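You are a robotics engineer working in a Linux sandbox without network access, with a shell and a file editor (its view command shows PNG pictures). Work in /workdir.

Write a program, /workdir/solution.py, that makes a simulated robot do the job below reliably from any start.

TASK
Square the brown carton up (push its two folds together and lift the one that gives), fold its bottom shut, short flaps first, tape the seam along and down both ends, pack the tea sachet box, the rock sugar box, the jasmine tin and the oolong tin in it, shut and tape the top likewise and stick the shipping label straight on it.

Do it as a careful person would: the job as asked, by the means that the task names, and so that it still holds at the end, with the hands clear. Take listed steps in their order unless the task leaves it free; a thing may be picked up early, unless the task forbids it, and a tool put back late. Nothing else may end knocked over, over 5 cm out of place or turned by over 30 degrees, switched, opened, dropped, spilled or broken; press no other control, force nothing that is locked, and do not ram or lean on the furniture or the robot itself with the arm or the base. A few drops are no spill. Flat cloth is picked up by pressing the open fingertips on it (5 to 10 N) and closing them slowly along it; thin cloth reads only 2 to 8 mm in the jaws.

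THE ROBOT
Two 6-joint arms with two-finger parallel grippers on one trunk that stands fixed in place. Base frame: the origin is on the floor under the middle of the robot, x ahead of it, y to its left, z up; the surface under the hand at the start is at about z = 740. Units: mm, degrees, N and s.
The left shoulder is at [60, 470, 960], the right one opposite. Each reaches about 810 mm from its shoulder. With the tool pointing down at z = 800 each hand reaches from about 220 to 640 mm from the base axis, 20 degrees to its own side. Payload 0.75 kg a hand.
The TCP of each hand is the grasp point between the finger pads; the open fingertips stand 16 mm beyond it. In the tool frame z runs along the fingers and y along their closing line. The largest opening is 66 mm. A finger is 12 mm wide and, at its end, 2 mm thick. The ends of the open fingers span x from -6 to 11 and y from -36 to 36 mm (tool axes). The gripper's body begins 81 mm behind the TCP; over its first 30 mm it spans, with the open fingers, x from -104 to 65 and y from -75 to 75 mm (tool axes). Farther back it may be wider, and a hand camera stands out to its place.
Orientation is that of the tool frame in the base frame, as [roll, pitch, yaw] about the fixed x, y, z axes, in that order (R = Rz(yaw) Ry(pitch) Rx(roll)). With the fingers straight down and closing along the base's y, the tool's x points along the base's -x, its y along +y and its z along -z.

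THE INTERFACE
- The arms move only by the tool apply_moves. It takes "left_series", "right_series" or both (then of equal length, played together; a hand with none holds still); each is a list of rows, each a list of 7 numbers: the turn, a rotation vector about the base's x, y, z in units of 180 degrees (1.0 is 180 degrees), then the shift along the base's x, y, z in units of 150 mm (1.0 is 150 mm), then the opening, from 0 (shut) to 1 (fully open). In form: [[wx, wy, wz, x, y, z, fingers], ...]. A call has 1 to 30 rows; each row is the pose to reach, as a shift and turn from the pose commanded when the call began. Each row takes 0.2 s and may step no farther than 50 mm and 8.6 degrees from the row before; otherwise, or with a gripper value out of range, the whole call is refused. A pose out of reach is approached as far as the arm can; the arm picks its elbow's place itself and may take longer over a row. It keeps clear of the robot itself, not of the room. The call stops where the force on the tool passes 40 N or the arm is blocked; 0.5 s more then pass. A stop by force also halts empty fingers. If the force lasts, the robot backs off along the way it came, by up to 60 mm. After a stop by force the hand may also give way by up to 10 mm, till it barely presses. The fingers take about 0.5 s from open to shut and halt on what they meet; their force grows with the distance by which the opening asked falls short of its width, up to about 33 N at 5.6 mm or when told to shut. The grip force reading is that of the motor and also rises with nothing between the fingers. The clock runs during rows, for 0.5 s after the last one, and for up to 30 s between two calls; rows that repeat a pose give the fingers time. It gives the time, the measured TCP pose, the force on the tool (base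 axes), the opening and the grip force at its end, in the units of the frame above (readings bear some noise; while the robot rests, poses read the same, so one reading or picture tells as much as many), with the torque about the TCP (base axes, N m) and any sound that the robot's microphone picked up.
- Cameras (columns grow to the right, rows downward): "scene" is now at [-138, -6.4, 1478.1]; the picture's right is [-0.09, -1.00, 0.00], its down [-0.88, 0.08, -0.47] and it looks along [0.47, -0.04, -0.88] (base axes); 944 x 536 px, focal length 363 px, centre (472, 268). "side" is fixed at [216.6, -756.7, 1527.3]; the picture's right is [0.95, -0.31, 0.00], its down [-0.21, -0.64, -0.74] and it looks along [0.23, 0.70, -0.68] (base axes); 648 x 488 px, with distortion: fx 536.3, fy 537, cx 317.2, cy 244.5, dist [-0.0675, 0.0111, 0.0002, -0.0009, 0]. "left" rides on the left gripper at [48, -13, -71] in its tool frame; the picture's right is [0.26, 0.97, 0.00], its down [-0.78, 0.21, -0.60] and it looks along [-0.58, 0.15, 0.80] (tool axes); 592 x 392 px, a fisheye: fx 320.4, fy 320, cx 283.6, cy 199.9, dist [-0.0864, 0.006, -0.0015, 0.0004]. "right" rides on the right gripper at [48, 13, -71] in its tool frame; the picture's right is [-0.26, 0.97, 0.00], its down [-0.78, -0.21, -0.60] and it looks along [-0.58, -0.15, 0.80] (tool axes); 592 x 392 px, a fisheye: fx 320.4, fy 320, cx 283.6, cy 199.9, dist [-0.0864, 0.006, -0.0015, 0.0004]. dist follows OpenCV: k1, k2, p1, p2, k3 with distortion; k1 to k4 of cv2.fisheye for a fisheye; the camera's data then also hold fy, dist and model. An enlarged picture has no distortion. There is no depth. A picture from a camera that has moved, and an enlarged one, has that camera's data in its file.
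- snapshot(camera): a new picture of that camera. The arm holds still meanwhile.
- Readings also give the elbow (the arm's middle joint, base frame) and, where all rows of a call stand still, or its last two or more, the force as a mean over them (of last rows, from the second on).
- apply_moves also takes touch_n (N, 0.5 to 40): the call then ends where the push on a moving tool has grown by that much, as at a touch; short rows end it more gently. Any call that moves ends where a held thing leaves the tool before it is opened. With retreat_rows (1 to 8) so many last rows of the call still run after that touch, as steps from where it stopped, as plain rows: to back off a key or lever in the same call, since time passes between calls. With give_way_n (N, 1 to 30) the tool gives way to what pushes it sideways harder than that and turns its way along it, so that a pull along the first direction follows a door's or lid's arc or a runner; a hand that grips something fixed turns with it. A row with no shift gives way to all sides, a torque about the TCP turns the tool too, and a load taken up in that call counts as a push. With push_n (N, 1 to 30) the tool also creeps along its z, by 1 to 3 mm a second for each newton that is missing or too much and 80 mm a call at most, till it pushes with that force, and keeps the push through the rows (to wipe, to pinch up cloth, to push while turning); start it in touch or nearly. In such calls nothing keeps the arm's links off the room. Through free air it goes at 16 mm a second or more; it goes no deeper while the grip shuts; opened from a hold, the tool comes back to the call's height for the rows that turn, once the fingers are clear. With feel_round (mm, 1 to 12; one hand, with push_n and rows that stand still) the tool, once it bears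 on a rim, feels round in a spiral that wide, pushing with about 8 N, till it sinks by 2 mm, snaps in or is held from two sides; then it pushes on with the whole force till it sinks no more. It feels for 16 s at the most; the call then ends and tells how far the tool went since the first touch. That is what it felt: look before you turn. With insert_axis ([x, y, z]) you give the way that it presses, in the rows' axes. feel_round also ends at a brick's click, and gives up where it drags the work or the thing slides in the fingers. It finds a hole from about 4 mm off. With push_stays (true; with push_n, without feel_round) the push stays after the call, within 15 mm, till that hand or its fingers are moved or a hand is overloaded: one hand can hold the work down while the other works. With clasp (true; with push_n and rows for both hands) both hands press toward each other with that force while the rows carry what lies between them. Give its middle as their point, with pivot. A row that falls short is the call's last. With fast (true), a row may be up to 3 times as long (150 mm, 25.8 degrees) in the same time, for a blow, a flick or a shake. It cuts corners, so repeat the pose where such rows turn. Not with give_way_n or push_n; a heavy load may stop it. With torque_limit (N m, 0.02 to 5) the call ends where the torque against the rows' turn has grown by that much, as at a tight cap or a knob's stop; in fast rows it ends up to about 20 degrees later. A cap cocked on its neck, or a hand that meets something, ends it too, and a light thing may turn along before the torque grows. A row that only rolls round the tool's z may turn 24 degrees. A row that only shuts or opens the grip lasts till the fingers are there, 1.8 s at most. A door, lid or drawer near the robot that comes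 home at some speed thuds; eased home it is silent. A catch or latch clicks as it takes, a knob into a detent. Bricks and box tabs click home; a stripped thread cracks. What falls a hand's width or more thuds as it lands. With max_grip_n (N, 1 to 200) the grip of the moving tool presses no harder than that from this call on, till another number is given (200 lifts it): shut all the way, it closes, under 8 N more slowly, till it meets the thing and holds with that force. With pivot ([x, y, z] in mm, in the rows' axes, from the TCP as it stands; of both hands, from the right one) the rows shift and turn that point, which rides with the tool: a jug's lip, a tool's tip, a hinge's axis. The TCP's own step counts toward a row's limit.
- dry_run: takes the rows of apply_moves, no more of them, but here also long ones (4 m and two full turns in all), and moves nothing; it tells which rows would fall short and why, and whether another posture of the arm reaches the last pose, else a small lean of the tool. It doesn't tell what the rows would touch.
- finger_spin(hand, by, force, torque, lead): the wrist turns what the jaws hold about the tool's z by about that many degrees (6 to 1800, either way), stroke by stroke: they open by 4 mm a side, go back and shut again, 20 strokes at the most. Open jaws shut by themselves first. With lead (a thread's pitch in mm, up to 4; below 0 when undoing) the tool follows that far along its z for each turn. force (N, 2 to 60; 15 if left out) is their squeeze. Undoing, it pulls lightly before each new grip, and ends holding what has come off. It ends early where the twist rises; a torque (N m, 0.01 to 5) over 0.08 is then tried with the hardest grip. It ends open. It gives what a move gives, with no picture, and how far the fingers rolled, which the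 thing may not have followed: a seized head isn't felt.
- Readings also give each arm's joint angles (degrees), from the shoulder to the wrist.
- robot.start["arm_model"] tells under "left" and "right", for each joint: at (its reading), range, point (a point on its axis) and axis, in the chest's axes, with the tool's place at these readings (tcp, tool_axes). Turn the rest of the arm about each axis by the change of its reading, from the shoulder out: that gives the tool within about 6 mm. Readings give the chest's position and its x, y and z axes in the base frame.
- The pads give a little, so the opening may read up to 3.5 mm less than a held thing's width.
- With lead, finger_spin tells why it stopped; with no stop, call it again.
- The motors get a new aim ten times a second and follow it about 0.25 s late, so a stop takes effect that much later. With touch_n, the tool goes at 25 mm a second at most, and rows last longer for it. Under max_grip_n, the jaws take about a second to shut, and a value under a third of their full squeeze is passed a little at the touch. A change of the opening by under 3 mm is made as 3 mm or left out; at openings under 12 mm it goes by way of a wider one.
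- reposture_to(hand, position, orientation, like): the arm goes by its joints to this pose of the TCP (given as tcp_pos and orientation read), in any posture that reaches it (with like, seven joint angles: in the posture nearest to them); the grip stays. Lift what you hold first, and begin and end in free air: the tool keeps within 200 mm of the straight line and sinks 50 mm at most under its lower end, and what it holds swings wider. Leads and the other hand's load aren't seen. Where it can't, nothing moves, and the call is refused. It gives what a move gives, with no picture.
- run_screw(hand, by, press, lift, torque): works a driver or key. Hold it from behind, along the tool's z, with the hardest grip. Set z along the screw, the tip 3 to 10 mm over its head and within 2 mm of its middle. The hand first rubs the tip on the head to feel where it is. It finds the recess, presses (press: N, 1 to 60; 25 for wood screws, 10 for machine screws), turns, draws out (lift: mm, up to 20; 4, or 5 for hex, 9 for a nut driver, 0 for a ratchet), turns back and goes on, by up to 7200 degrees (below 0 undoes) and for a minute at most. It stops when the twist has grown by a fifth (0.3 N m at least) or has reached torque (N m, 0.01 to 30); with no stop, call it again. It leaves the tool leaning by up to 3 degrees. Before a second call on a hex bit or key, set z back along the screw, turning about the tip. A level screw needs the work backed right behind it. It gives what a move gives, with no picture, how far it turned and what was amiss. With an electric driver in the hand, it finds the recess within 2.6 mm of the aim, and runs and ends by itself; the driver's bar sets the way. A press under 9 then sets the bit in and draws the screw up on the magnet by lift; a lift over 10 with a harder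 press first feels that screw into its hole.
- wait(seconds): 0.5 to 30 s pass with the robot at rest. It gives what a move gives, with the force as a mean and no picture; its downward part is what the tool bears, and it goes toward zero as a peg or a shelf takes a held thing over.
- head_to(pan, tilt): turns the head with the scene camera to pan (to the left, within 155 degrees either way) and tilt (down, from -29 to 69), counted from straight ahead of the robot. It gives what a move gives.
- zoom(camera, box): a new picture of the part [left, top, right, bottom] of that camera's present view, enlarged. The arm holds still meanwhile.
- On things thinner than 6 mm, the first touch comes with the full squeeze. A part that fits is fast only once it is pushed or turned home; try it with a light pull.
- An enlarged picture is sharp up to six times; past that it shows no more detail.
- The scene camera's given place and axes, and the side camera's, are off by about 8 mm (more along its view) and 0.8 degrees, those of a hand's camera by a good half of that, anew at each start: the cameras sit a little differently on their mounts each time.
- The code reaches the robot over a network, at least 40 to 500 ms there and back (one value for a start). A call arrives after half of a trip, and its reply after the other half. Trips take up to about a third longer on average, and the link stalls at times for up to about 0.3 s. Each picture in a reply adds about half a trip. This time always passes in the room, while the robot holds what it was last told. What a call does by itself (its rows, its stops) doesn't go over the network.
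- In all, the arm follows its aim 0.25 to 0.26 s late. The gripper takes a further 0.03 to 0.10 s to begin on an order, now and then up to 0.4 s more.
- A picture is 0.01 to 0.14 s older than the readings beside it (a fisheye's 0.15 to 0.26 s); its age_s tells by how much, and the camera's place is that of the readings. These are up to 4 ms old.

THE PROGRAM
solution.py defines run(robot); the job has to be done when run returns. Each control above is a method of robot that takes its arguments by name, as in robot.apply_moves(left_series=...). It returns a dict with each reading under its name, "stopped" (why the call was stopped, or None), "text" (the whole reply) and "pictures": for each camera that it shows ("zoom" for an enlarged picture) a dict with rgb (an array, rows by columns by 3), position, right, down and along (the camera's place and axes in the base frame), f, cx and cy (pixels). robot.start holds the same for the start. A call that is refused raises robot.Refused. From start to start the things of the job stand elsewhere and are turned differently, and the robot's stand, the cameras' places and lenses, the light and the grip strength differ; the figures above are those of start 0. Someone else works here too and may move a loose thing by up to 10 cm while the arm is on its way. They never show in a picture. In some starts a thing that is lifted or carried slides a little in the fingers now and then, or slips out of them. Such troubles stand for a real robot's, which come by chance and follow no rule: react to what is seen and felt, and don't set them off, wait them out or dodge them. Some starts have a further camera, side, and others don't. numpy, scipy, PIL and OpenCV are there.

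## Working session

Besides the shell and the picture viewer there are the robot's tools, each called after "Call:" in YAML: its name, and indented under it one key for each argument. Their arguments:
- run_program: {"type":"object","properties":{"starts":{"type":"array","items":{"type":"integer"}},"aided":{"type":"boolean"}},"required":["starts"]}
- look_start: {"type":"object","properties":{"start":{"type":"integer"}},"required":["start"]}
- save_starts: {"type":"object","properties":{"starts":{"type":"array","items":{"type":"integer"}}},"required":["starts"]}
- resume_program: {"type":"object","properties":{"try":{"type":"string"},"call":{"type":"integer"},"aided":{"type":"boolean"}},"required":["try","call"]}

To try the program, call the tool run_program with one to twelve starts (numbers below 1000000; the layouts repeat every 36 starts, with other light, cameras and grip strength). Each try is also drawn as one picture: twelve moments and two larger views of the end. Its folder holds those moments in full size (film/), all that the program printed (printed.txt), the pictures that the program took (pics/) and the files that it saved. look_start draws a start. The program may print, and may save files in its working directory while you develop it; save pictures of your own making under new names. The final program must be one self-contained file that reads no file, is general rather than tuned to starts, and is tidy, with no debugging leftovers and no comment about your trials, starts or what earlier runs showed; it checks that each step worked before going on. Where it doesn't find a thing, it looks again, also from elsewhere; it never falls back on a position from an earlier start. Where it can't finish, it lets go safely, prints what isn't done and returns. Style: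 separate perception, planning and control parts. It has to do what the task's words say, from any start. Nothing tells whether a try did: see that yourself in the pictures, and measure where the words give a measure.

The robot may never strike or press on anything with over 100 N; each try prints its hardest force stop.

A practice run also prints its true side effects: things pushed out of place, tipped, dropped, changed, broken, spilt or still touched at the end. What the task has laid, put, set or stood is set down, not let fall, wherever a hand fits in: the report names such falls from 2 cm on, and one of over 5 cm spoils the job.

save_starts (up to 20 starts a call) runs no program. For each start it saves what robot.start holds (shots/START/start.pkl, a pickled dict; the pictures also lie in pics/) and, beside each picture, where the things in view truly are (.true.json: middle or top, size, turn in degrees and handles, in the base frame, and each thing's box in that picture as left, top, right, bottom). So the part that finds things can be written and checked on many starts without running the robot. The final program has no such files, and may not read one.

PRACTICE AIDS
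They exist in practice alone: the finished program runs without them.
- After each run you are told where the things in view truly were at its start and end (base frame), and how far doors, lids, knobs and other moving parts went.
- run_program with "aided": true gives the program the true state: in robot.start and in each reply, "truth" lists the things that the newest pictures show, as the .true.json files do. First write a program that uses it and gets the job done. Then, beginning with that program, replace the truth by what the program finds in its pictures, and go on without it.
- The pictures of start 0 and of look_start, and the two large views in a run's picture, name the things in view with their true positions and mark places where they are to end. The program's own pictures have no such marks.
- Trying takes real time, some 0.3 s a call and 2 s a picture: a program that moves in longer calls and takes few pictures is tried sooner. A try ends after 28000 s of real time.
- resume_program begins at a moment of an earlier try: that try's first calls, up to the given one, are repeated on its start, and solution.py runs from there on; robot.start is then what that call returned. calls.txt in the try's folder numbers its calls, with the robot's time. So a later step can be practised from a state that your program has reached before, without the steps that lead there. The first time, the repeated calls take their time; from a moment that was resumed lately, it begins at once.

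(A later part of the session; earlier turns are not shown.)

```bash
cd /workdir; cat src/c_camera.py src/z_dev.py
```

```text
# ======================================================================================
# Perception: pictures and the cameras' calibration
# ======================================================================================

class View:
    """A picture with the place and axes (right, down, along) of its camera."""

    def __init__(self, picture):
        self.rgb = np.ascontiguousarray(picture['rgb'])
        self.position = vec(*picture['position'])
        u, _, v = np.linalg.svd(np.column_stack([picture['right'], picture['down'], picture['along']]))
        self.axes = u @ v
        self.focal = vec(picture['f'], picture.get('fy') or picture['f'])
        self.centre = vec(picture['cx'], picture['cy']) - 0.5
        self.fisheye = vec(*picture['dist']) if picture.get('model') == 'fisheye' else None
        self.size = vec(*self.rgb.shape[1::-1])

    def stretch(self, angle):
        return 1 + sum(k * angle ** (2 * i + 2) for i, k in enumerate(self.fisheye))

    def project(self, points):
        """The pixels of these points; for a point behind the camera, one far outside of the picture."""
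        local = (np.asarray(points) - self.position) @ self.axes
        across, ahead = local[..., :2], local[..., 2:]
        if self.fisheye is None:
            return self.centre + self.focal * across / np.maximum(ahead, 1e-2)
        radius = np.linalg.norm(across, axis=-1, keepdims=True) + 1e-9
        angle = np.arctan2(radius, ahead)
        return self.centre + self.focal * across / radius * angle * self.stretch(np.minimum(angle, 1.4))

    def bearings(self, pixels):
        """The directions of these pixels in the camera's own axes."""
        across = (np.asarray(pixels, float) - self.centre) / self.focal
        radius = np.linalg.norm(across, axis=-1, keepdims=True) + 1e-9
        angle = np.arctan(radius)
        if self.fisheye is not None:
            for _ in range(8):
                angle = radius / self.stretch(angle)
        return np.concatenate([across / radius * np.sin(angle), np.cos(angle)], axis=-1)

    def on_level(self, pixels, z):
        """Where the rays of these pixels meet the level z."""
        rays = self.bearings(pixels) @ self.axes.T
        return self.position + rays * (z - self.position[2]) / np.minimum(rays[..., 2:], -1e-3)

    def shows(self, pixels, border=2):
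        return ((pixels >= border) & (pixels <= self.size - 1 - border)).all(axis=-1)


# A picture as it came, the hand that carried its camera (None for the head), and that arm's joint readings.
Shot = namedtuple('Shot', 'view hand q')


def landmarks(view):
    """Bearings and descriptors of distinctive spots, leaving out the dark parts of the robot."""
    grey = cv2.cvtColor(view.rgb, cv2.COLOR_RGB2GRAY)
    dark = cv2.morphologyEx((view.rgb.max(axis=2) < 0.4 * np.percentile(grey, 90)).astype(np.uint8),
                            cv2.MORPH_OPEN, np.ones((5, 5)))
    spots, marks = cv2.SIFT_create(1200, contrastThreshold=0.02).detectAndCompute(
        grey, 1 - cv2.dilate(dark, np.ones((7, 7))))
    if len(spots) < 12:
        return np.zeros((0, 3)), np.zeros((0, 128), np.float32)
    return view.bearings(vec(*[spot.pt for spot in spots]) - 0.25), np.sqrt(marks / marks.sum(axis=1)[:, None])


def shared(first, second):
    """The bearings of the landmarks that two pictures have in common."""
    none = np.zeros((0, 3)), np.zeros((0, 3))
    if not len(first[0]) or not len(second[0]):
        return none
    likeness = first[1] @ second[1].T
    best = likeness.argmax(axis=1)
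    second_best, top = np.partition(likeness, -2, axis=1)[:, -2:].T
    clear = (1 - top < 0.6 * (1 - second_best)) & (likeness.argmax(axis=0)[best] == np.arange(len(best)))
    a, b = first[0][clear], second[0][best[clear]]
    if len(a) < 10:
        return none
    fits = cv2.findEssentialMat(a[:, :2] / a[:, 2:], b[:, :2] / b[:, 2:], np.eye(3), cv2.RANSAC, 0.999, 0.004)[1]
    return (a[fits[:, 0] > 0], b[fits[:, 0] > 0]) if fits is not None and fits.sum() >= 10 else none


class Calibration:
    """The errors of the joints' readings and of the cameras' mounts.

    They are found as those with which the rays to a landmark from different pictures meet.
    """
    JOINTS = {LEFT: slice(0, 6), RIGHT: slice(6, 12)}
    MOUNTS = {LEFT: slice(12, 18), RIGHT: slice(18, 24), None: slice(24, 30)}
    SPREAD = vec(*[1, 0.5, 0.7, 2.5, 2.5, 2.5] * 2, *[3, 3, 3, 0.3, 0.3, 0.3] * 2, 10, 10, 10, 0.8, 0.8, 0.8)

    def __init__(self):
        self.errors = np.zeros(30)
        self.shots, self.marks, self.pairs = [], [], []

    def offsets(self, hand):
        return self.errors[self.JOINTS[hand]]

    def placed(self, shot, errors):
        """Where the camera truly was."""
        mount = errors[self.MOUNTS[shot.hand]]
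        if shot.hand is None:
            return shot.view.position + mount[:3], turned_by(mount[3:]) @ shot.view.axes
        p0, R0 = arm_chain(shot.hand, shot.q)[2:]
        p, R = arm_chain(shot.hand, shot.q + errors[self.JOINTS[shot.hand]])[2:]
        return p + R @ (R0.T @ (shot.view.position - p0) + mount[:3]), R @ turned_by(mount[3:]) @ R0.T @ shot.view.axes

    def corrected(self, shot):
        view = copy.copy(shot.view)
        view.position, view.axes = self.placed(shot, self.errors)
        return view

    def add(self, shot):
        marks = landmarks(shot.view)
        for index, other in enumerate(self.shots):
            if np.linalg.norm(other.view.position - shot.view.position) > 40:
                self.pairs += [(index, len(self.shots), a, b) for a, b in zip(*shared(self.marks[index], marks))]
        self.shots.append(shot)
        self.marks.append(marks)

    def solve(self):
        """Returns how uncertain the fingertips' places remain."""
        if len(self.pairs) < 100:
            return np.inf
        first, second, a, b = map(np.array, zip(*self.pairs))

        def misses(errors):
            places, axes = map(np.array, zip(*[self.placed(shot, errors) for shot in self.shots]))
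            base = places[second] - places[first]
            u, v = np.einsum('nij,nj->ni', axes[first], a), np.einsum('nij,nj->ni', axes[second], b)
            nu, nv = np.cross(base, u), np.cross(base, v)
            return 320 * np.sum(nu * v, axis=1) / np.sqrt(np.sum(nu ** 2 + nv ** 2, axis=1))

        for reach in (30, 15, 8, 4, 2, 1, 0.7, 0.7, 0.7, 0.7):
            now = misses(self.errors)
            slopes = np.column_stack([(misses(self.errors + step) - now) / 0.01 for step in np.eye(30) * 0.01])
            weights = 1 / (1 + (now / reach) ** 2) ** 2
            normal = slopes.T @ (slopes * weights[:, None]) + np.diag(self.SPREAD ** -2)
            self.errors -= np.linalg.solve(normal, slopes.T @ (weights * now) + self.errors / self.SPREAD ** 2)
        doubt = np.sqrt(np.diag(np.linalg.inv(normal)))
        levers = np.radians([500, 500, 400, 200, 200, 0])
        return max(np.linalg.norm(doubt[part] * levers) for part in self.JOINTS.values())


# ---------------------------------------------------------------- dev harness
import sys, pickle, glob, json, os
np.set_printoptions(precision=1, suppress=True, linewidth=200)
def iv(v): return '(' + ','.join('%.0f' % x for x in v) + ')'
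class Spy:
    """wraps the robot: counts calls, keeps the truth"""
    def __init__(s, robot, n=0):
        s.r = robot; s.start = robot.start; s.Refused = robot.Refused; s.n = n; s.last = robot.start; s.truth = {}; s.fresh = set(); s.seen = set(); s.note(robot.start)
    def note(s, r):
        if 'truth' in r:
            s.fresh = {t['name'] for t in r['truth']}; s.truth.update({t['name']: t for t in r['truth']})
    def __getattr__(s, name):
        def f(**kw):
            r = getattr(s.r, name)(**kw); s.n += 1; s.last = r; s.note(r)
            for l in r.get('text', '').split('\n'):
                if l.strip() and not 'joints allow' in l and not l.startswith(('time_s', 'left_', 'right_', 'chest', 'head pan', 'stopped in', 'truth')) and name in ('apply_moves', 'wait') and l[:40] not in s.seen: print('   !! [%d]' % s.n, l[:400]); s.seen.add(l[:40] if 'reach' not in l and 'ound' not in l else '')
            if r.get('stopped'): print('   !! [%d] STOP' % s.n, str(r['stopped'])[:150])
            return r
        return f
SPY = None
def angs():
    T = SPY.truth
    s = ' '.join(sorted(''.join(w[0] for w in n.split()[2:]).upper() + ':%.0f' % t['now'] for n, t in T.items() if 'now' in t and n in SPY.fresh))
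    if 'brown carton' in SPY.fresh: t = T['brown carton']; s += ' %s y%.0f t%.0f' % (iv(t['centre']), t['yaw'], t['tilt'])
    return s
TF = (0.7, vec(-3, 2, 0))
def tf(p): return rot(Z, TF[0]) @ vec(*p) + TF[1]
def cen(n): return tf(SPY.truth[('brown carton ' + n).strip()]['centre'])
def inject(m):
    c = Calibration(); c.errors = pickle.load(open('/workdir/runs/055_start31/cal.pkl', 'rb'))
    for h in HANDS:
        m[h].__dict__.setdefault('offsets', np.zeros(6)); m[h].calibrate(c.offsets(h))
def rep(m, tag='', hands=HANDS, a=True):
    o = '[%d] %s' % (SPY.n, tag)
    for h in hands:
        k = m[h]; o += ' | %s p%s miss%s r%.0f F%s w%.0f' % (h[0], iv(k.p), iv(k.miss()), np.linalg.norm(turn_of(k.goal.R @ k.R.T)), iv(k.force), k.opening)
    global _A
    n = angs(); print(o + ('\n      ' + n if a and n != _A else '')); _A = n if a else _A
_A = ''
def savepic(name, p):
    cv2.imwrite(name + '.png', p['rgb'][..., ::-1])
    json.dump({k: (v.tolist() if hasattr(v, 'tolist') else v) for k, v in p.items() if k != 'rgb'}, open(name + '.json', 'w'))
_P = {}
def snap(cam, name=None):
    p = SPY.snapshot(camera=cam)['pictures'][cam]; _P[cam] = p
    if name: savepic(name, p)
    return p
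def look(cam, P, half, name):
    pic = _P.get(cam) or snap(cam); d = P - pic['position']; z = d @ pic['along']
    c = vec(pic['cx'], pic['cy']) + pic['f'] * vec(d @ pic['right'], d @ pic['down']) / z; r = pic['f'] * half / z; H, W = pic['rgb'].shape[:2]
    p = SPY.zoom(camera=cam, box=[int(v) for v in (max(0, c[0] - r), max(0, c[1] - r), min(W, c[0] + r), min(H, c[1] + r))])['pictures']['zoom']
    savepic(name, p); return p
class _Pk(pickle.Pickler):
    def persistent_id(s, o):
        if isinstance(o, Spy): return ('spy',)
        if isinstance(o, type) and globals().get(o.__name__) is o and o.__module__ == __name__: return ('cls', o.__name__)
    def reducer_override(s, o):
        c = type(o)
        if globals().get(c.__name__) is c and c.__module__ == __name__ and not isinstance(o, Spy):
            if isinstance(o, tuple): return c, tuple(o)
            return object.__new__, (c,), o.__dict__
        return NotImplemented
class _Up(pickle.Unpickler):
    def persistent_load(s, i): return SPY if i[0] == 'spy' else globals()[i[1]]
def keep(state, tag=''):
    _Pk(open('ck%d.pkl' % SPY.n, 'wb')).dump((state, SPY.truth)); print('== checkpoint %d %s' % (SPY.n, tag))
def begin(robot, src=None):
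    global SPY
    sys.stdout = open('log.txt', 'w', buffering=1)
    SPY = Spy(robot, src[1] if src else 0)
    if src:
        fs = glob.glob('/workdir/runs/%03d_%s/ck%d.pkl' % (src[0], src[2] if len(src) > 2 else '*', src[1]))
        state, truth = _Up(open(fs[0], 'rb')).load(); truth.update(SPY.truth); SPY.truth = truth
        return state
MOCK = False
```

```bash
cd /workdir; cat exp/lib1.py; for f in f1 f3 f5 f7 f11 f12 f13 g1; do echo "#### $f"; cat exp/$f.py; done
```

```text
Pose = namedtuple('Pose', 'p R')
def clasp_goals(box, axis, half, spot, lean, cone=40, gap=0, force=0, opening=56):
    """axis, spot, lean in the carton's axes; axis points to the left hand"""
    out = {}
    for h in HANDS:
        n, r = box.R @ axis * OUTWARD[h], box.R @ lean
        R = frame(-(n * cos(cone) + r * sin(cone)), r)
        out[h] = Goal(box.p + box.R @ spot + n * (half + gap) - R @ HEEL, R, opening, -n * force, HEEL)
    return out
def ways(gs): return {h: [g[h] for g in gs] for h in HANDS}
def tween(a, b, n):
    v = turn_of(b.R @ a.R.T)
    return [Pose(a.p + (b.p - a.p) * f, turned_by(v * f) @ a.R) for f in np.arange(1, n + 1) / n]
def carry(m, box, axis, half, spot, lean, path, cone=40, F=8):
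    def G(b, **kw): return clasp_goals(b, axis, half, spot, lean, cone, **kw)
    up = Pose(box.p + Z * 110, box.R); end = path[-1][-1]
    away = G(Pose(end.p + Z * 50, end.R), gap=50)
    m.swing(ways([G(up, gap=45), G(box, gap=30), G(box)] + [G(p) for P in path for p in P] + [away]))
    m.move(ways([G(box, gap=30)])); rep(m, 'pre')
    m.move(ways([G(box, gap=8)]), step=10)
    m.move(ways([G(box, gap=0), G(box, force=F)]), step=4, free=False); rep(m, 'clasp')
    for P in path:
        m.move(ways([G(p, force=F) for p in P]), step=14, turn=4, free=False); rep(m, 'carry')
    m.move(ways([G(end, gap=0), G(end, gap=30)]), step=6); rep(m, 'let go')
    m.move(ways([away]))
def bottom_up(c, beta):
    t = vec(-cos(beta), sin(beta), 0)
    return Pose(at_height(c, TABLE + 126), frame(-Z, t))
def park(m):
    m.move({h: [Goal(vec(300, 360 * OUTWARD[h], 1020), DOWN)] for h in HANDS})
def show():
    for n, t in SPY.truth.items():
        if 'carton' in n and 'centre' in t and n in SPY.fresh and ('wall' in n or 'inside' in n or n == 'brown carton'): print('   ', n[13:], iv(t['centre']), iv(100 * vec(*t['axis'])) if 'axis' in t else '')
def pinch_goals(box, a=32, yp=0, d=28, opening=50, end=-1):
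    return {h: Goal(box.p + box.R @ vec(110 * OUTWARD[h], yp, end * (125 - d)), box.R @ frame(-end * Z * cos(a) - Y * sin(a), -Y), opening) for h in HANDS}
def backed(gs, by): return {h: g._replace(p=g.p - g.R[:, 2] * by) for h, g in gs.items()}
def raised(gs, by): return {h: g._replace(p=g.p + Z * by) for h, g in gs.items()}
def pinch_carry(m, box, path, **kw):
    def G(b, o): return pinch_goals(b, opening=o, **kw)
    end = path[-1][-1]; pre = G(Pose(box.p - box.R[:, 2] * 68 + Z * 8, box.R), 50); away = raised(G(end, 40), 48)
    m.move(ways([raised(pre, 130), raised(pre, 70)]))
    m.move(ways([pre])); rep(m, 'pre')
    m.move(ways([G(box, 50)]), step=12); rep(m, 'in')
    m.move(ways([G(box, 12), G(box, 0), G(box, 0)]), free=False); rep(m, 'pinch')
    for P in path:
        m.move(ways([G(p, 0) for p in P]), step=16, turn=4.5, free=False); rep(m, 'carry')
    m.move(ways([G(end, 15), G(end, 40), G(end, 40)]), free=False); rep(m, 'let go')
    m.move(ways([away]), step=14)

def rolled(a, b, h0, h1, n=10, clear=10):
    out = []
    for k, p in enumerate(tween(a, b, n)):
        th = 90 * (k + 1) / n
        out.append(Pose(at_height(p.p, TABLE + clear + h0 * cos(th) + h1 * sin(th)), p.R))
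    return out

def tube():
    l, r = cen('left wall'), cen('right wall'); u = unit(flat(l - r))
    return Pose((l + r) / 2, frame(np.cross(u, Z), u))
def standing():
    """centre (at the table), long axis toward the left hand, cross axis toward the far side"""
    l, r = cen('left wall'), cen('right wall'); t = unit(flat(l - r)); t = t if t[1] > 0 else -t
    return at_height((l + r) / 2, 0), t, np.cross(t, Z)
def push_goal(tip, inward, tilt=20, opening=30, point=TIP, force=NO_FORCE):
    R = frame(inward * sin(tilt) - Z * cos(tilt), inward)
    return Goal(tip - R @ point, R, opening, force, point)
def turn_box(m, h, c, t, c2, beta, H):
    t2 = vec(-cos(beta), sin(beta), 0); dy = wrap(heading(t2) - heading(t))
    def G(f, z, o):
        tt = rot(Z, dy * f) @ t; n = np.cross(tt, Z) * OUTWARD[h]
        return Goal(c + (c2 - c) * f + n * 76.5 + Z * (H + 52 + z), frame(-Z, tt * OUTWARD[h]), o)
    m.go(h, G(0, 70, 40)); m.go(h, G(0, 0, 40), step=12); m.go(h, G(0, 0, 12), G(0, 0, 0), G(0, 0, 0), free=False); rep(m, 'pinch', [h])
    m.go(h, *[G(f, 3, 0) for f in np.linspace(0, 1, 8)], G(1, 0, 0), step=12, turn=4, free=False); rep(m, 'turned', [h])
    m.go(h, G(1, 0, 30), G(1, 0, 30), G(1, 60, 30), step=12)
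def side_goal(tip, inward, x, tilt=38, opening=6, force=NO_FORCE):
    R = frame(inward * sin(tilt) - Z * cos(tilt), x)
    return Goal(tip - R @ TIP, R, opening, force, TIP)
def short_goals(c, t, n, H, i, z, F=NO_FORCE, lean=25, out=10, side=28):
    gs = {}
    for h in HANDS:
        o = t * OUTWARD[h]; R = frame(-Z + n * np.tan(np.radians(lean)) - o * np.tan(np.radians(out)), -n)
        R = frame(R[:, 2], np.cross(t, R[:, 2]))
        gs[h] = Goal(c + o * (111 - i) + n * side + Z * (H + z) - R @ TIP, R, 6, o * F[0] + Z * F[2], TIP)
    return gs

GUN = 'red tape gun'
GRIP = vec(-46, -17.8, -2)
def in_tool(p): return DOWN.T @ (vec(*p) - GRIP)
ROLLER = in_tool((141.5, -50.5, 0)); NOSE = in_tool((141.5, -50.5, -29))
def gun_axes(t, g):
    x = -(t * cos(g) + Z * sin(g)); z = np.cross(Z, t)
    return np.column_stack([x, np.cross(z, x), z]) @ DOWN
def gun_goal(P, t, g, force=NO_FORCE):
    R = gun_axes(t, g); return Goal(P - R @ ROLLER, R, 0, force, ROLLER)
def gun_state(m):
    t = SPY.truth[GUN]; k = m[RIGHT]
    return 'gun%s y%.0f t%.0f in tool %s roller%s %s' % (iv(t['centre']), t['yaw'], t['tilt'], iv(k.R.T @ (tf(t['centre']) - k.p)), iv(k.at(ROLLER)), [n for n in SPY.fresh if 'tape' in n and n != GUN])
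def take_gun(m, t, g=75):
    T = SPY.truth[GUN]; Rg = rot(Z, T['yaw'] + TF[0]); c0 = tf(T['centre']); p = c0 + Rg @ GRIP; R = Rg @ DOWN
    m.go(RIGHT, Goal(p + Z * 200, R, 50), Goal(p + Z * 50, R, 50)); m.settle(RIGHT)
    m.go(RIGHT, Goal(p, R, 50), step=10); m.settle(RIGHT); m.go(RIGHT, Goal(p, R, 25), Goal(p, R, 0), Goal(p, R, 0), free=False); rep(m, 'gun shut', [RIGHT], 0)
    N0 = p + R @ NOSE; t0 = -Rg[:, 0]; v = turn_of(gun_axes(t0, g) @ R.T); P = []
    for f in np.linspace(0.1, 1, 10):
        Rf = turned_by(v * f) @ R; ti = np.degrees(np.arccos(-Rf[2, 2]))
        N = N0 + t0 * 60 * min(1, f * 2.5) + Z * (12 * sin(ti) + max(0, ti - 66) * 2)
        P.append(Goal(N - Rf @ NOSE, Rf, 0))
    m.go(RIGHT, *P, step=15, free=False); m.shift(RIGHT, Z * 40); rep(m, 'gun up', [RIGHT], 0)
#### f1
def press_goal(hand, tip, u, tilt, point=TOE, force=NO_FORCE):
    s = OUTWARD[hand]
    R = rot(np.cross(u, Z), -s * tilt) @ frame(-Z, s * u)
    return Goal(tip - R @ point, R, 6.6, force, point)
def W(): return 180 - SPY.truth['brown carton back wall']['now']
def folds():
    c = vec(*SPY.truth['brown carton back wall']['pivot']); d = vec(*SPY.truth['brown carton left wall']['pivot']); u = unit(flat(d - c))
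    return at_height(c + u * 370, TABLE), at_height(c, TABLE), u
def run(robot):
    begin(robot); m = Motion(SPY)
    SPY.head_to(pan=0, tilt=52); snap('scene')
    a, c, u = folds(); ends = {LEFT: a, RIGHT: c}
    m.move({h: [press_goal(h, ends[h] + u * OUTWARD[h] * 14 + Z * 40, u, 18)] for h in HANDS})
    m.move({h: [m.shifted(h, -Z * 25)] for h in HANDS}); rep(m, 'low')
    zt = {}
    for h in HANDS:
        m.feel(h, -Z, 25); zt[h] = m[h].at(TOE)[2]; rep(m, 'touch', [h], 0)
    print(zt)
    def dz(): return '%.1f %.1f' % tuple(m[h].at(TOE)[2] - zt[h] for h in HANDS)
    for hr in (6.5, 7.5, 5.5, 6.5):
        a, c, u = folds(); tip = {LEFT: at_height(a + u * 10, zt[LEFT]), RIGHT: at_height(c - u * 10, zt[RIGHT] + hr)}
        down = {LEFT: -Z * 4, RIGHT: NO_FORCE}
        m.move({h: [press_goal(h, tip[h] + Z * 12, u, 18)] for h in HANDS}); print('up', dz())
        m.move({h: [press_goal(h, tip[h], u, 18, force=down[h])] for h in HANDS}, step=4, free=False); print('level', dz())
        for k in range(4):
            m.move({h: [m.shifted(h, -u * OUTWARD[h] * 4)] for h in HANDS}, free=False); print(' meet', dz(), '%.1f' % ((m[LEFT].at(TOE) - m[RIGHT].at(TOE)) @ u))
        tip = {h: tip[h] + u * (u @ (m[h].at(TOE) - tip[h])) for h in HANDS}
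        for F in (10, 20, 28):
            m.move({h: [press_goal(h, tip[h], u, 18, force=-u * OUTWARD[h] * F + down[h])] for h in HANDS}, free=False); rep(m, '%d %s' % (F, dz()), a=0)
        B = tip[RIGHT] + u * 150
        def arc(th): return B + 150 * (-u * cos(th) + Z * sin(th))
        m.go(RIGHT, press_goal(RIGHT, arc(16), u, 18, force=u * 26), step=6, free=False); rep(m, 'lift', a=0); print(W(), (m[LEFT].at(TOE) - m[RIGHT].at(TOE)) @ u)
        if W() > 6: break
        m.move({RIGHT: [press_goal(RIGHT, arc(2), u, 18, force=u * 10)], LEFT: [m[LEFT].goal._replace(force=-u * 10)]}, step=8, free=False)
        m.move({h: [press_goal(h, tip[h] + u * OUTWARD[h] * 12 + Z * 3, u, 18)] for h in HANDS})
    else: return
    keep(m)
    H0 = m[LEFT].at(HEEL) + Z * 2
    for th, shift, tl, F in ((24, 0, 18, 20), (32, 10, 18, 13), (45, 30, 22, 10), (58, 50, 34, 9), (70, 55, 42, 7), (80, 55, 42, 6)):
        d = unit(u * 370 - (arc(th) - tip[RIGHT]))
        m.move({LEFT: [press_goal(LEFT, H0 - u * (shift + 12 * (cos(18) - cos(tl))), u, tl, HEEL, -u * F * (d @ u) - Z)],
                RIGHT: [press_goal(RIGHT, arc(th) - u * shift, u, 18, force=d * F)]}, step=8, free=False); rep(m, '%d W%d' % (th, W()), a=0)
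    m.go(RIGHT, press_goal(RIGHT, arc(90) - u * 55, u, 18, force=-Z * 11 + u * 2), step=8, free=False); rep(m, 90)
    m.go(LEFT, m.shifted(LEFT, u * 50 + Z * 5, force=NO_FORCE), step=6); m.shift(LEFT, Z * 150 + u * 20); rep(m, 'left off')
    if W() < 60: return
    for th in (105, 120, 135, 147):
        n = unit(B - arc(th))
        m.go(RIGHT, press_goal(RIGHT, arc(th) - u * 55, u, 18, force=n * 7 - Z * 4), step=8, free=False); rep(m, '%d W%d' % (th, W()), [RIGHT], 0)
    for th in (130, 115, 100, 85):
        m.go(RIGHT, press_goal(RIGHT, arc(th) - u * 55 + Z * (147 - th) * 0.15, u, 18), step=8, free=False); rep(m, '%d W%d' % (th, W()), [RIGHT], 0)
    m.shift(RIGHT, Z * 60); snap('scene', 's1'); rep(m, 'end'); keep(m)
#### f3
def run(robot):
    m = begin(robot, (38, 77)); snap('scene')
    m.go(LEFT, m.shifted(LEFT, Z * 80), Goal(vec(300, 250, 1020), DOWN, 50))
    R = rot(X, 25) @ DOWN; R = frame(R[:, 2], -Y)
    m.go(RIGHT, Goal(vec(376, -290, 985), R, 60), Goal(vec(376, -275, 790), R, 60)); m.go(RIGHT, Goal(vec(376, -275, 770), R, 60), Goal(vec(376, -165, 770), R, 60), step=12)
    m.go(RIGHT, Goal(vec(376, -200, 790), R, 60), Goal(vec(376, -220, 1000), R, 60)); snap('scene'); rep(m, 'shoved')
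    box = tube()
    end = bottom_up(vec(290, 0, 0), 90)
    a = Pose(vec(377, -30, 830), box.R)
    pinch_carry(m, box, [[Pose(box.p + Z * 12, box.R), a], rolled(a, end, 78, 126), [Pose(end.p - Z * 1, end.R)]], a=44, yp=20, d=22)
    snap('side', 'a0'); m.move({h: [m.shifted(h, Y * OUTWARD[h] * 120)] for h in HANDS}); park(m); snap('scene', 'a1'); rep(m, 'parked'); show(); keep(m)
#### f5
def run(robot):
    m = begin(robot, (45, 97)); snap('scene')
    c, t, n = standing(); H = 913
    def G(i, z, F=NO_FORCE): return short_goals(c, t, n, H, i, z, F)
    m.move(ways([G(-45, 110), G(-35, 55)])); rep(m, 'pre')
    m.move(ways([G(0, 55), G(25, 50), G(42, 30), G(42, 5)]), step=8, free=False); rep(m, 'shut')
    for i, z in ((40, -15), (36, -30), (34, -42), (30, -52)):
        m.move(ways([G(i, z)]), step=8, free=False); rep(m, '%d %d' % (i, z))
    snap('side', 'a0')
    m.move(ways([G(38, -10), G(40, 40)]), step=12); rep(m, 'up', ())
    SPY.wait(seconds=5); rep(m, 'wait', ())
    for T in (3, 10, 20):
        m.move(ways([G(42, 5), G(36, -30), G(30, -52)]), step=8, free=False); SPY.wait(seconds=T); rep(m, 'held %d' % T)
        m.move(ways([G(38, -10), G(40, 40)]), step=12); rep(m, 'up', ())
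        SPY.wait(seconds=10); rep(m, 'wait', ())
    keep(m)
#### f7
def run(robot):
    m = begin(robot, (49, 132)); snap('scene')
    c, t, n = standing(); H = 913
    def G(i, z, F=NO_FORCE): return short_goals(c, t, n, H, i, z, F, out=8)
    m.move(ways([G(10, 150), G(34, 40)])); rep(m, 'pre')
    for k in range(2):
        m.move(ways([G(36, 0), G(32, -25), G(24, -36), G(14, -38)]), step=8, free=False); rep(m, 'deep')
        m.move(ways([G(36, -20), G(40, 20)]), step=12); rep(m, 'up', ())
    m.move(ways([G(30, 130)])); snap('scene')
    c, t, n = standing(); H = 917
    def G(th, r=58, tilt=38, off=0): return {h: side_goal(c + n * OUTWARD[h] * (77 - r * sin(th) + off * cos(th)) + Z * (H + r * cos(th) + off * sin(th)), -n * OUTWARD[h], t, tilt) for h in HANDS}
    m.move({h: [m.shifted(h, n * OUTWARD[h] * 90)] for h in HANDS})
    m.move(ways([raised(G(0, off=40), 50), G(0, off=25)])); rep(m, 'pre')
    for th in (15, 30, 45, 60, 75, 90, 100):
        m.move(ways([G(th, off=4)]), step=8, free=False); rep(m, '%d' % th)
        if np.linalg.norm(m[LEFT].miss() - m[RIGHT].miss()) > 40: return
    snap('side', 'a1'); keep(m)
#### f11
def run(robot):
    m = begin(robot, (50, 150))
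    c, t, n = vec(352, 1, 0), toward(143), toward(53); H = 917
    def G(th, r=58, tilt=38, off=0): return {h: side_goal(c + n * OUTWARD[h] * (77 - r * sin(th) + off * cos(th)) + Z * (H + r * cos(th) + off * sin(th)), -n * OUTWARD[h], t, tilt) for h in HANDS}
    m.move(ways([G(75, off=4), G(60, off=4), G(45, off=8), G(45, off=40)]), step=10)
    m.go(RIGHT, m.shifted(RIGHT, Z * 60 - Y * 130), Goal(vec(330, -300, 1050), DOWN, 50)); m.shift(LEFT, n * 60 + Z * 40); snap('scene', 'a0'); rep(m, 'off')
    c, t, n = standing(); H = 919
    def A(z, o, F, lean=15):
        R = frame(-(Z * cos(lean) + t * sin(lean)), t)
        return Goal(c + t * 75 + Z * (H + z) - R @ TIP, R, o, -Z * F)
    m.go(LEFT, A(90, 66, 0), A(55, 66, 0)); m.settle(LEFT); snap('left', 'a1'); rep(m, 'over', [LEFT])
    take_gun(m, t); snap('scene'); print(gun_state(m))
    P = c - t * (113.5 + 12 + 40) + Z * (H - 55)
    m.go(RIGHT, gun_goal(P - t * 30 + Z * 80, t, 100)); m.go(RIGHT, gun_goal(P + Z * 70, t, 100)); m.settle(RIGHT); snap('left', 'a2'); snap('scene', 'a3'); rep(m, 'at wall'); print(gun_state(m)); keep(m)
#### f12
def run(robot):
    global ROLLER
    m = begin(robot, (54, 175)); inject(m); snap('scene'); print(gun_state(m))
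    c, t, n = standing(); H = 919
    k = m[RIGHT]; g = k.R.T @ (tf(SPY.truth[GUN]['centre']) - k.p)
    if not MOCK: ROLLER = g + DOWN.T @ vec(141.5, -50.5, 0)
    def A(z, o, F, lean=15):
        R = frame(-(Z * cos(lean) + t * sin(lean)), t)
        return Goal(c + t * 75 + Z * (H + z) - R @ TIP, R, o, -Z * F)
    m.shift(LEFT, Z * 30); snap('scene'); c, t, n = standing(); m.go(LEFT, A(75, 66, 0)); m.settle(LEFT); m.go(LEFT, A(62, 66, 0)); snap('left', 'a0'); rep(m, 'over', [LEFT])
    for a in ((45, 66, 0), (32, 64, 5), (15, 56, 12), (0, 52, 18)): m.go(LEFT, A(*a), step=8, free=False); rep(m, 'astride', [LEFT])
    if SPY.truth['brown carton front bottom flap']['now'] < 85 and not MOCK: return
    pass; snap('scene'); print(gun_state(m))
    c, t, n = standing()
    def P(s, z): return c + t * s + Z * (H + z)
    def S(tag): rep(m, tag, [RIGHT]); print('     ', gun_state(m), iv(m[LEFT].force))
    m.go(RIGHT, gun_goal(P(-150, -55), t, 140)); m.settle(RIGHT); S('pre'); keep(m)
    m.go(RIGHT, gun_goal(P(-125.5, -55), t, 140), gun_goal(P(-125.5, -55), t, 140, t * 6), step=5, free=False); S('on')
    for z in (-35, -15, 0):
        m.go(RIGHT, gun_goal(P(-125.5, z), t, 140, t * 6), step=6, free=False); S(z)
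    m.go(RIGHT, *[gun_goal(P(-113.5 - 12 * cos(a), 12 * sin(a)), t, 140 - a * 0.5, (t * cos(a) - Z * sin(a)) * 6) for a in (15, 30, 45, 60, 75, 90)], step=6, turn=4, free=False); S('corner')
    for s in (-90, -60, -30):
        m.go(RIGHT, gun_goal(P(s, 12), t, 95, -Z * 9), step=8, free=False); S(s)
    snap('scene'); look('scene', P(-60, 0), 130, 'a1'); snap('left', 'a2'); keep(m)
    m.go(LEFT, m.shifted(LEFT, Z * 60, force=NO_FORCE), step=10); rep(m, 'left off'); snap('left', 'a3'); keep(m)
#### f13
def run(robot):
    m = begin(robot, (57, 191)); snap('scene')
    c, t, n = standing(); H = 919
    def P(s, z): return c + t * s + Z * (H + z)
    def loc(p): return iv(vec((p - c) @ t, (p - c) @ n, p[2] - H))
    def S(tag):
        k = m[RIGHT]; print('[%d]' % SPY.n, tag, 'roller', loc(k.at(ROLLER)), 'F', iv(vec(k.force @ t, k.force @ n, k.force[2])), 'w%.1f' % k.opening, 'in tool', iv(k.R.T @ (tf(SPY.truth[GUN]['centre']) - k.p)), 'LF', iv(m[LEFT].force), angs()[-60:] if 'all' in tag else '')
    def roll(s, z, g, F=NO_FORCE, step=6, tag=''):
        m.go(RIGHT, gun_goal(P(s, z), t, g, F), step=step, turn=4, free=False); m[RIGHT].learn_across(unit(F) if F.any() else NO_FORCE); S('%d %d %s' % (s, z, tag))
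    m.go(LEFT, m.shifted(LEFT, Z * 0, force=-Z * 12), free=False)
    roll(-125.5, -55, 140); roll(-125.5, -55, 140, t * 5)
    for z in (-40, -20, -3): roll(-125.5, z, 140, t * 5)
    roll(-125, 10, 130); roll(-120, 19, 110); roll(-106, 18, 90); roll(-106, 12, 90, -Z * 7)
    for s in (-90, -65, -40): roll(s, 12, 90, -Z * 8, 8, 'all')
    snap('scene'); look('scene', P(-60, 0), 130, 'a0'); snap('left', 'a1'); keep(m)
    m.go(LEFT, m.shifted(LEFT, Z * 60, force=NO_FORCE), step=10); S('left off all'); snap('left', 'a2'); keep(m)
    m.go(LEFT, m.shifted(LEFT, Z * 60 + n * 170 + t * 50)); keep(m)
    for s in (-15, 15, 50, 80, 105): roll(s, 12, 70, -Z * 9, 8, 'all')
    snap('scene'); look('scene', P(0, 0), 150, 'a3'); keep(m)
#### g1
CAM = {LEFT: (vec(48, -13, -71), vec(-.58, .15, .8), vec(.26, .97, 0)), RIGHT: (vec(48, 13, -71), vec(-.58, -.15, .8), vec(-.26, .97, 0))}
def run(robot):
    begin(robot); m = Motion(SPY); rng = np.random.default_rng(5)
    SPY.head_to(pan=0, tilt=52); m.move({h: [Goal(vec(300, 380 * OUTWARD[h], 1050), DOWN, 66)] for h in HANDS}); p = snap('scene', 'scene'); look('scene', vec(620, 0, 830), 300, 'zoom'); data = []
    for k in range(26):
        gs = {}
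        for h in HANDS:
            for _ in range(999):
                p = vec(rng.uniform(260, 450), rng.uniform(130, 400) * OUTWARD[h], rng.uniform(900, 1120))
                a = unit(unit(vec(600, 0, 800) - p) + rng.normal(0, .16, 3)); r = rot(a, rng.uniform(-75, 75)) @ np.cross(Z, a)
                R = frame(a, r) @ frame(CAM[h][1], CAM[h][2]).T; g = Goal(p, R, 66)
                pts = p + (R @ np.array([[x, y, z] for x in (-104, 65) for y in (-75, 75) for z in (-81, -200)]).T).T
                if pts[:, 2].min() > 890 and (pts[:, 1] * OUTWARD[h]).min() > 30 and m.reaches({h: [g]}) and abs(m[h].plan(m.cut({h: [g]}, 28, 5.5)[h])[-1][1][4]) > 15: gs[h] = [g]; break
        m.move(gs); SPY.wait(seconds=0.5)
        for h in HANDS:
            snap(h, '%s%02d' % (h, k)); data.append((h, k, m[h].q, m[h].p, m[h].R, m[h].play))
    pickle.dump((data, SPY.truth), open('data.pkl', 'wb'))
```

```bash
cd /workdir; cat tmp/tp3.py; cat mock.py; cat bld.sh; cat tmp/lay.py; cat dev.py
```

```text
for f in ('a_geom','b_control'): exec(open('/workdir/src/%s.py'%f).read())
np.set_printoptions(precision=0, suppress=True, linewidth=200)
GRASP=frame(-Z,X); GRIP=vec(-54,-17.8,-4); RO=GRASP.T@(vec(141.5,-50.5,0)-GRIP); NO=GRASP.T@(vec(141.5,-50.5,-29)-GRIP)
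def axes(t,g):
    x=-(t*cos(g)+Z*sin(g)); zz=np.cross(Z,t); return np.column_stack([x,np.cross(zz,x),zz])@GRASP
def fine(out): return [out[0]]+cut({RIGHT:out[0]},{RIGHT:out[1:]},12,3)[RIGHT]
def path(c,beta,H):
    t=vec(-cos(beta),sin(beta),0)
    return fine([Goal(c+t*s+Z*(H+z)-axes(t,g)@RO,axes(t,g),0) for s,z,g in [(-150,-55,140),(-125,-55,140),(-125,0,140),(-106,18,90),(-40,12,90),(-15,12,70),(105,12,65),(125,18,45),(125.5,0,30),(125.5,-55,30),(125.5,-55,58)]])
def trace(P):
    for q in postures(RIGHT,P[0].p,P[0].R):
        if q[4]>0: continue
        Q=[q]
        for g in P[1:]:
            q=next_posture(RIGHT,g.p,g.R,q)
            if q is None: return None
            Q.append(q)
        return np.array(Q)
def room(Q): return '--' if Q is None else '%.0f/%.0f'%(min((Q-JOINT_LOW).min(),(JOINT_HIGH-Q).min()),np.abs(Q[:,4]).min())
for H in (919,846):
  for c in (vec(330,0,0),vec(355,-60,0),vec(355,0,0),vec(355,60,0),vec(400,0,0)):
    print(H,c[:2],' | '.join('%d: %s'%(b,room(trace(path(c,b,H)))) for b in (10,20,30,40,50,60,70)))
for c0,yaw in (((429,-392),-9),((464,-591),10),((414,-441),10),((380,-400),40),((480,-400),-30),((300,-550),30),((550,-500),0)):
    o=[]
    for dphi in (0,-20,-40,-60):
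        Rg=rot(Z,yaw); p=vec(*c0,769)+Rg@GRIP; R=rot(toward(heading(p-shoulder(RIGHT))),9)@Rg@GRASP
        N0=p+Rg@GRASP@NO; v=turn_of(axes(toward(yaw+180+dphi),80)@R.T); P=[Goal(p+Z*120,R,0),Goal(p,R,0)]
        for f in np.linspace(.1,1,10):
            Rf=turned_by(v*f)@R; ti=np.degrees(np.arccos(-Rf[2,2])); P.append(Goal(N0-Rg[:,0]*100*f+Z*(12*sin(ti)+max(0,ti-66)*2)-Rf@NO,Rf,0))
        P+=[P[-1]._replace(p=P[-1].p+Z*60),path(vec(355,0,0),35,919)[0]]
        Q=trace(fine(P)); o.append(room(Q))
        if dphi==-40 and Q is not None: o.append(str(Q[0])+str(Q[10]))
    print(c0,yaw,*o)
"""kinematic dry run of solution.py: python3 mock.py [start]  (catches planning errors / crashes)"""
import sys, os, glob, pickle, runpy, re, numpy as np
from scipy.spatial.transform import Rotation
os.chdir('/workdir/tmp'); os.makedirs('mock', exist_ok=True); os.chdir('mock')
src = open('/workdir/solution.py').read().replace("sys.stdout = open('log.txt', 'w', buffering=1)", "pass")
G = {'__name__': '<run_path>'}; exec(compile(src, 'solution.py', 'exec'), G)
st = pickle.load(open('/workdir/shots/%s/start.pkl' % (sys.argv[1] if len(sys.argv) > 1 else 31), 'rb'))
class Refused(Exception): pass
class Robot:
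    Refused = Refused; start = st
    def __init__(s): s.cur = None; s.calls = 0; s.rows = 0
    def init(s):
        if s.cur is None:
            fr = sys._getframe()
            while fr and not ('self' in fr.f_locals and type(fr.f_locals['self']).__name__ == 'Motion'): fr = fr.f_back
            if fr: s.m = fr.f_locals['self']; s.cur = True
    def reply(s):
        r = {k: v for k, v in st.items() if k not in ('truth',)}; r['stopped'] = None; r['text'] = ''
        r['pictures'] = {c: st['pictures']['scene'] for c in ('scene', 'side', 'left', 'right', 'zoom')}
        for k in list(r):
            if k.startswith(('left_', 'right_')): del r[k]
        return r
    def __getattr__(s, name):
        def f(**kw):
            s.calls += 1
            for h in ('left', 'right'):
                if h + '_series' in kw: assert len(kw[h + '_series']) <= 30
            s.rows += max([len(v) for k, v in kw.items() if k.endswith('_series')] or [0])
            return s.reply()
        return f
M = G['Motion']; mv = M.move
def move(self, ways, *a, **k):
    r = mv(self, ways, *a, **{**k, 'free': False})
    for h in ways:
        A = self[h]; A.p, A.R, A.q, A.opening = A.goal.p, A.goal.R, A.plan_q, A.goal.opening
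    return r
M.move = move
G['rep'] = lambda m, tag='', *a, **k: print('  mock', tag, *[(h[0], np.round(m[h].q)) for h in ('left', 'right')]) if '-v' in sys.argv else None
G['savepic'] = lambda *a: None; G['look'] = lambda *a: None
G['MOCK'] = True; r = Robot(); G['run'](r); print('mock ok: calls', r.calls, 'rows', r.rows)
#!/bin/bash
# usage: bld.sh [exp/file.py] -> solution.py from src/[a-y]_*.py (+ dev harness + experiment)
if [ -n "$1" ]; then cat src/[a-y]_*.py src/z_dev.py "$@" > solution.py; else cat src/[a-y]_*.py > solution.py; fi; python3 -m py_compile solution.py
import sys; sys.path.insert(0,'/workdir'); from dev import *
import glob, pickle
def things(s):
    T={}
    for f in glob.glob(f'/workdir/shots/{s}/pics/*.true.json'):
        for t in json.load(open(f))['things']: T.setdefault(t['name'],t)
    return T
if __name__=='__main__':
    S=0.2; W,H=280,150; ims=[]
    def px(x,y): return (int(W/2-y*S),int(H-(x-100)*S))
    for s in range(36):
        T=things(s); im=np.full((H,W,3),255,np.uint8)
        cv2.rectangle(im,px(100,600),px(165,-600),(90,90,90),-1); cv2.line(im,px(100,0),px(850,0),(200,200,200)); cv2.line(im,px(400,700),px(400,-700),(200,200,200))
        def box(c,sz,yaw,col,fill=-1):
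            R=rot(Z,yaw); P=[A(*c)+R@A(a*sz[0]/2,b*sz[1]/2,0) for a,b in((1,1),(1,-1),(-1,-1),(-1,1))]
            cv2.fillPoly(im,[np.array([px(*p[:2]) for p in P])],col)
        for n,t in T.items():
            if n=='brown carton': box(A(*t['centre'])+rot(Z,t['yaw'])@A(75,0,0),(370,250),t['yaw'],(90,150,200))
            elif 'carton' in n and 'size' not in t or 'inside' in n: continue
            elif 'size' in t and 'centre' in t:
                col={'tea':(150,40,130),'roc':(0,200,230),'jas':(0,150,0),'ool':(0,0,200),'shi':(230,230,180),'lab':(60,40,40),'red':(120,120,255)}.get(n[:3],(170,170,170))
                box(t['centre'],t['size'],t['yaw'],col)
        cv2.putText(im,str(s),(2,14),0,0.5,(0,0,0),1); cv2.rectangle(im,(0,0),(W-1,H-1),(0,0,0)); ims.append(im)
    cv2.imwrite('/workdir/tmp/m.png',np.vstack([np.hstack(ims[i:i+6]) for i in range(0,36,6)]))
import sys; sys.path.insert(0,'/workdir/src')
from xlib import *
def load(base):
    p=json.load(open(base+'.json')); p={k:(np.array(v) if isinstance(v,list) else v) for k,v in p.items()}
    p['rgb']=cv2.imread(base+'.png')[...,::-1].copy(); return p
def rect(pic,o,ex,ey,xr,yr,s=3,grid=20):
    xs=np.arange(xr[0],xr[1],1/s); ys=np.arange(yr[1],yr[0],-1/s)
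    G=A(*o)+xs[None,:,None]*ex+ys[:,None,None]*ey
    uv=project(pic,G.reshape(-1,3)).reshape(len(ys),len(xs),2).astype(np.float32)
    im=cv2.remap(pic['rgb'],uv[...,0]-0.5,uv[...,1]-0.5,cv2.INTER_LINEAR)[...,::-1].copy()
    if grid:
        ov=im.copy()
        for x in range(int(np.ceil(xr[0]/grid))*grid,xr[1],grid):
            cv2.line(ov,(int((x-xr[0])*s),0),(int((x-xr[0])*s),im.shape[0]),(255,255,0),1); cv2.putText(im,str(x),(int((x-xr[0])*s)+1,10),0,0.35,(255,0,0),1)
        for y in range(int(np.ceil(yr[0]/grid))*grid,yr[1],grid):
            cv2.line(ov,(0,int((yr[1]-y)*s)),(im.shape[1],int((yr[1]-y)*s)),(255,255,0),1); cv2.putText(im,str(y),(0,int((yr[1]-y)*s)-1),0,0.35,(255,0,0),1)
        im=cv2.addWeighted(im,0.8,ov,0.2,0)
    return im
def ray(pic,u,v):
    return unit(pic['along']+pic['right']*(u-pic['cx'])/pic['f']+pic['down']*(v-pic['cy'])/pic['f'])
def hit(pic,u,v,z):
    d=ray(pic,u,v); return pic['position']+d*(z-pic['position'][2])/d[2]
```

```bash
cd /workdir; python3 tmp/lay.py; cp tmp/m.png tmp/layouts.png; ls runs/058_start31 runs/058_start31/*; cat runs/058_start31/log.txt | head -50
```

```text
runs/058_start31/a0.json
runs/058_start31/a0.png
runs/058_start31/a1.json
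runs/058_start31/a1.png
runs/058_start31/a2.json
runs/058_start31/a2.png
runs/058_start31/calls.txt
runs/058_start31/ck208.pkl
runs/058_start31/ck210.pkl
runs/058_start31/ck211.pkl
runs/058_start31/film.png
runs/058_start31/log.txt
runs/058_start31/printed.txt
runs/058_start31/solution.py

runs/058_start31:
a0.json
a0.png
a1.json
a1.png
a2.json
a2.png
calls.txt
ck208.pkl
ck210.pkl
ck211.pkl
film
film.png
log.txt
pics
printed.txt
solution.py

runs/058_start31/film:
00_338s.png
01_338s.png
02_354s.png
03_354s.png
04_354s.png
05_372s.png
06_372s.png
07_375s.png
08_375s.png
09_375s.png
10_380s.png
11_380s.png

runs/058_start31/pics:
239_scene.json
239_scene.png
254_scene.json
254_scene.png
255_zoom.json
255_zoom.png
256_left.json
256_left.png
258_left.json
258_left.png
[194] -125 -55  roller (-129,2,-58) F (-5,3,-6) w21.8 in tool (-51,17,-0) LF (-3,2,28) 
[195] -125 -55  roller (-127,1,-56) F (-9,3,-6) w21.8 in tool (-51,19,1) LF (-3,2,28) 
[196] -125 -40  roller (-123,-2,-45) F (-8,3,-7) w22.0 in tool (-50,21,0) LF (-2,2,28) 
   !! [197] heard: rip
[197] -125 -20  roller (-122,-1,-22) F (-6,-0,-8) w22.1 in tool (-50,21,0) LF (-3,2,27) 
[198] -125 -3  roller (-123,1,-4) F (-6,0,-7) w22.1 in tool (-50,21,0) LF (-3,2,27) 
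[199] -125 10  roller (-122,0,15) F (-3,3,-6) w22.1 in tool (-50,22,0) LF (-2,2,26) 
[200] -120 19  roller (-118,1,22) F (-2,4,-6) w21.8 in tool (-51,20,0) LF (-2,1,26) 
[201] -106 18  roller (-105,0,18) F (-2,5,-4) w21.8 in tool (-51,19,1) LF (-2,2,25) 
[202] -106 12  roller (-106,0,17) F (-2,3,12) w21.8 in tool (-51,18,1) LF (-2,0,23) 
[203] -90 12 all roller (-93,-2,17) F (-2,3,9) w21.8 in tool (-51,18,1) LF (-2,1,24) BF:91 FTF:5 LBF:96 LTF:0 LW:88 RBF:93 (302,-61,866) y-36 t90
[204] -65 12 all roller (-64,-1,17) F (-2,3,9) w21.8 in tool (-52,18,0) LF (-3,2,24) BF:91 FTF:5 LBF:96 LTF:0 LW:88 RBF:93 (302,-61,866) y-36 t90
[205] -40 12 all roller (-41,-1,16) F (-3,3,8) w21.8 in tool (-52,18,2) LF (-2,2,25) BF:91 FTF:5 LBF:96 LTF:0 LW:88 RBF:93 (302,-61,866) y-36 t90
== checkpoint 208 
[209] left off all roller (-39,-1,16) F (-2,4,9) w21.8 in tool (-51,18,1) LF (0,0,-2) BF:91 LBF:97 LTF:0 LW:88 RBF:93 RW:88 (302,-61,866) y-36 t90
== checkpoint 210 
== checkpoint 211 
```

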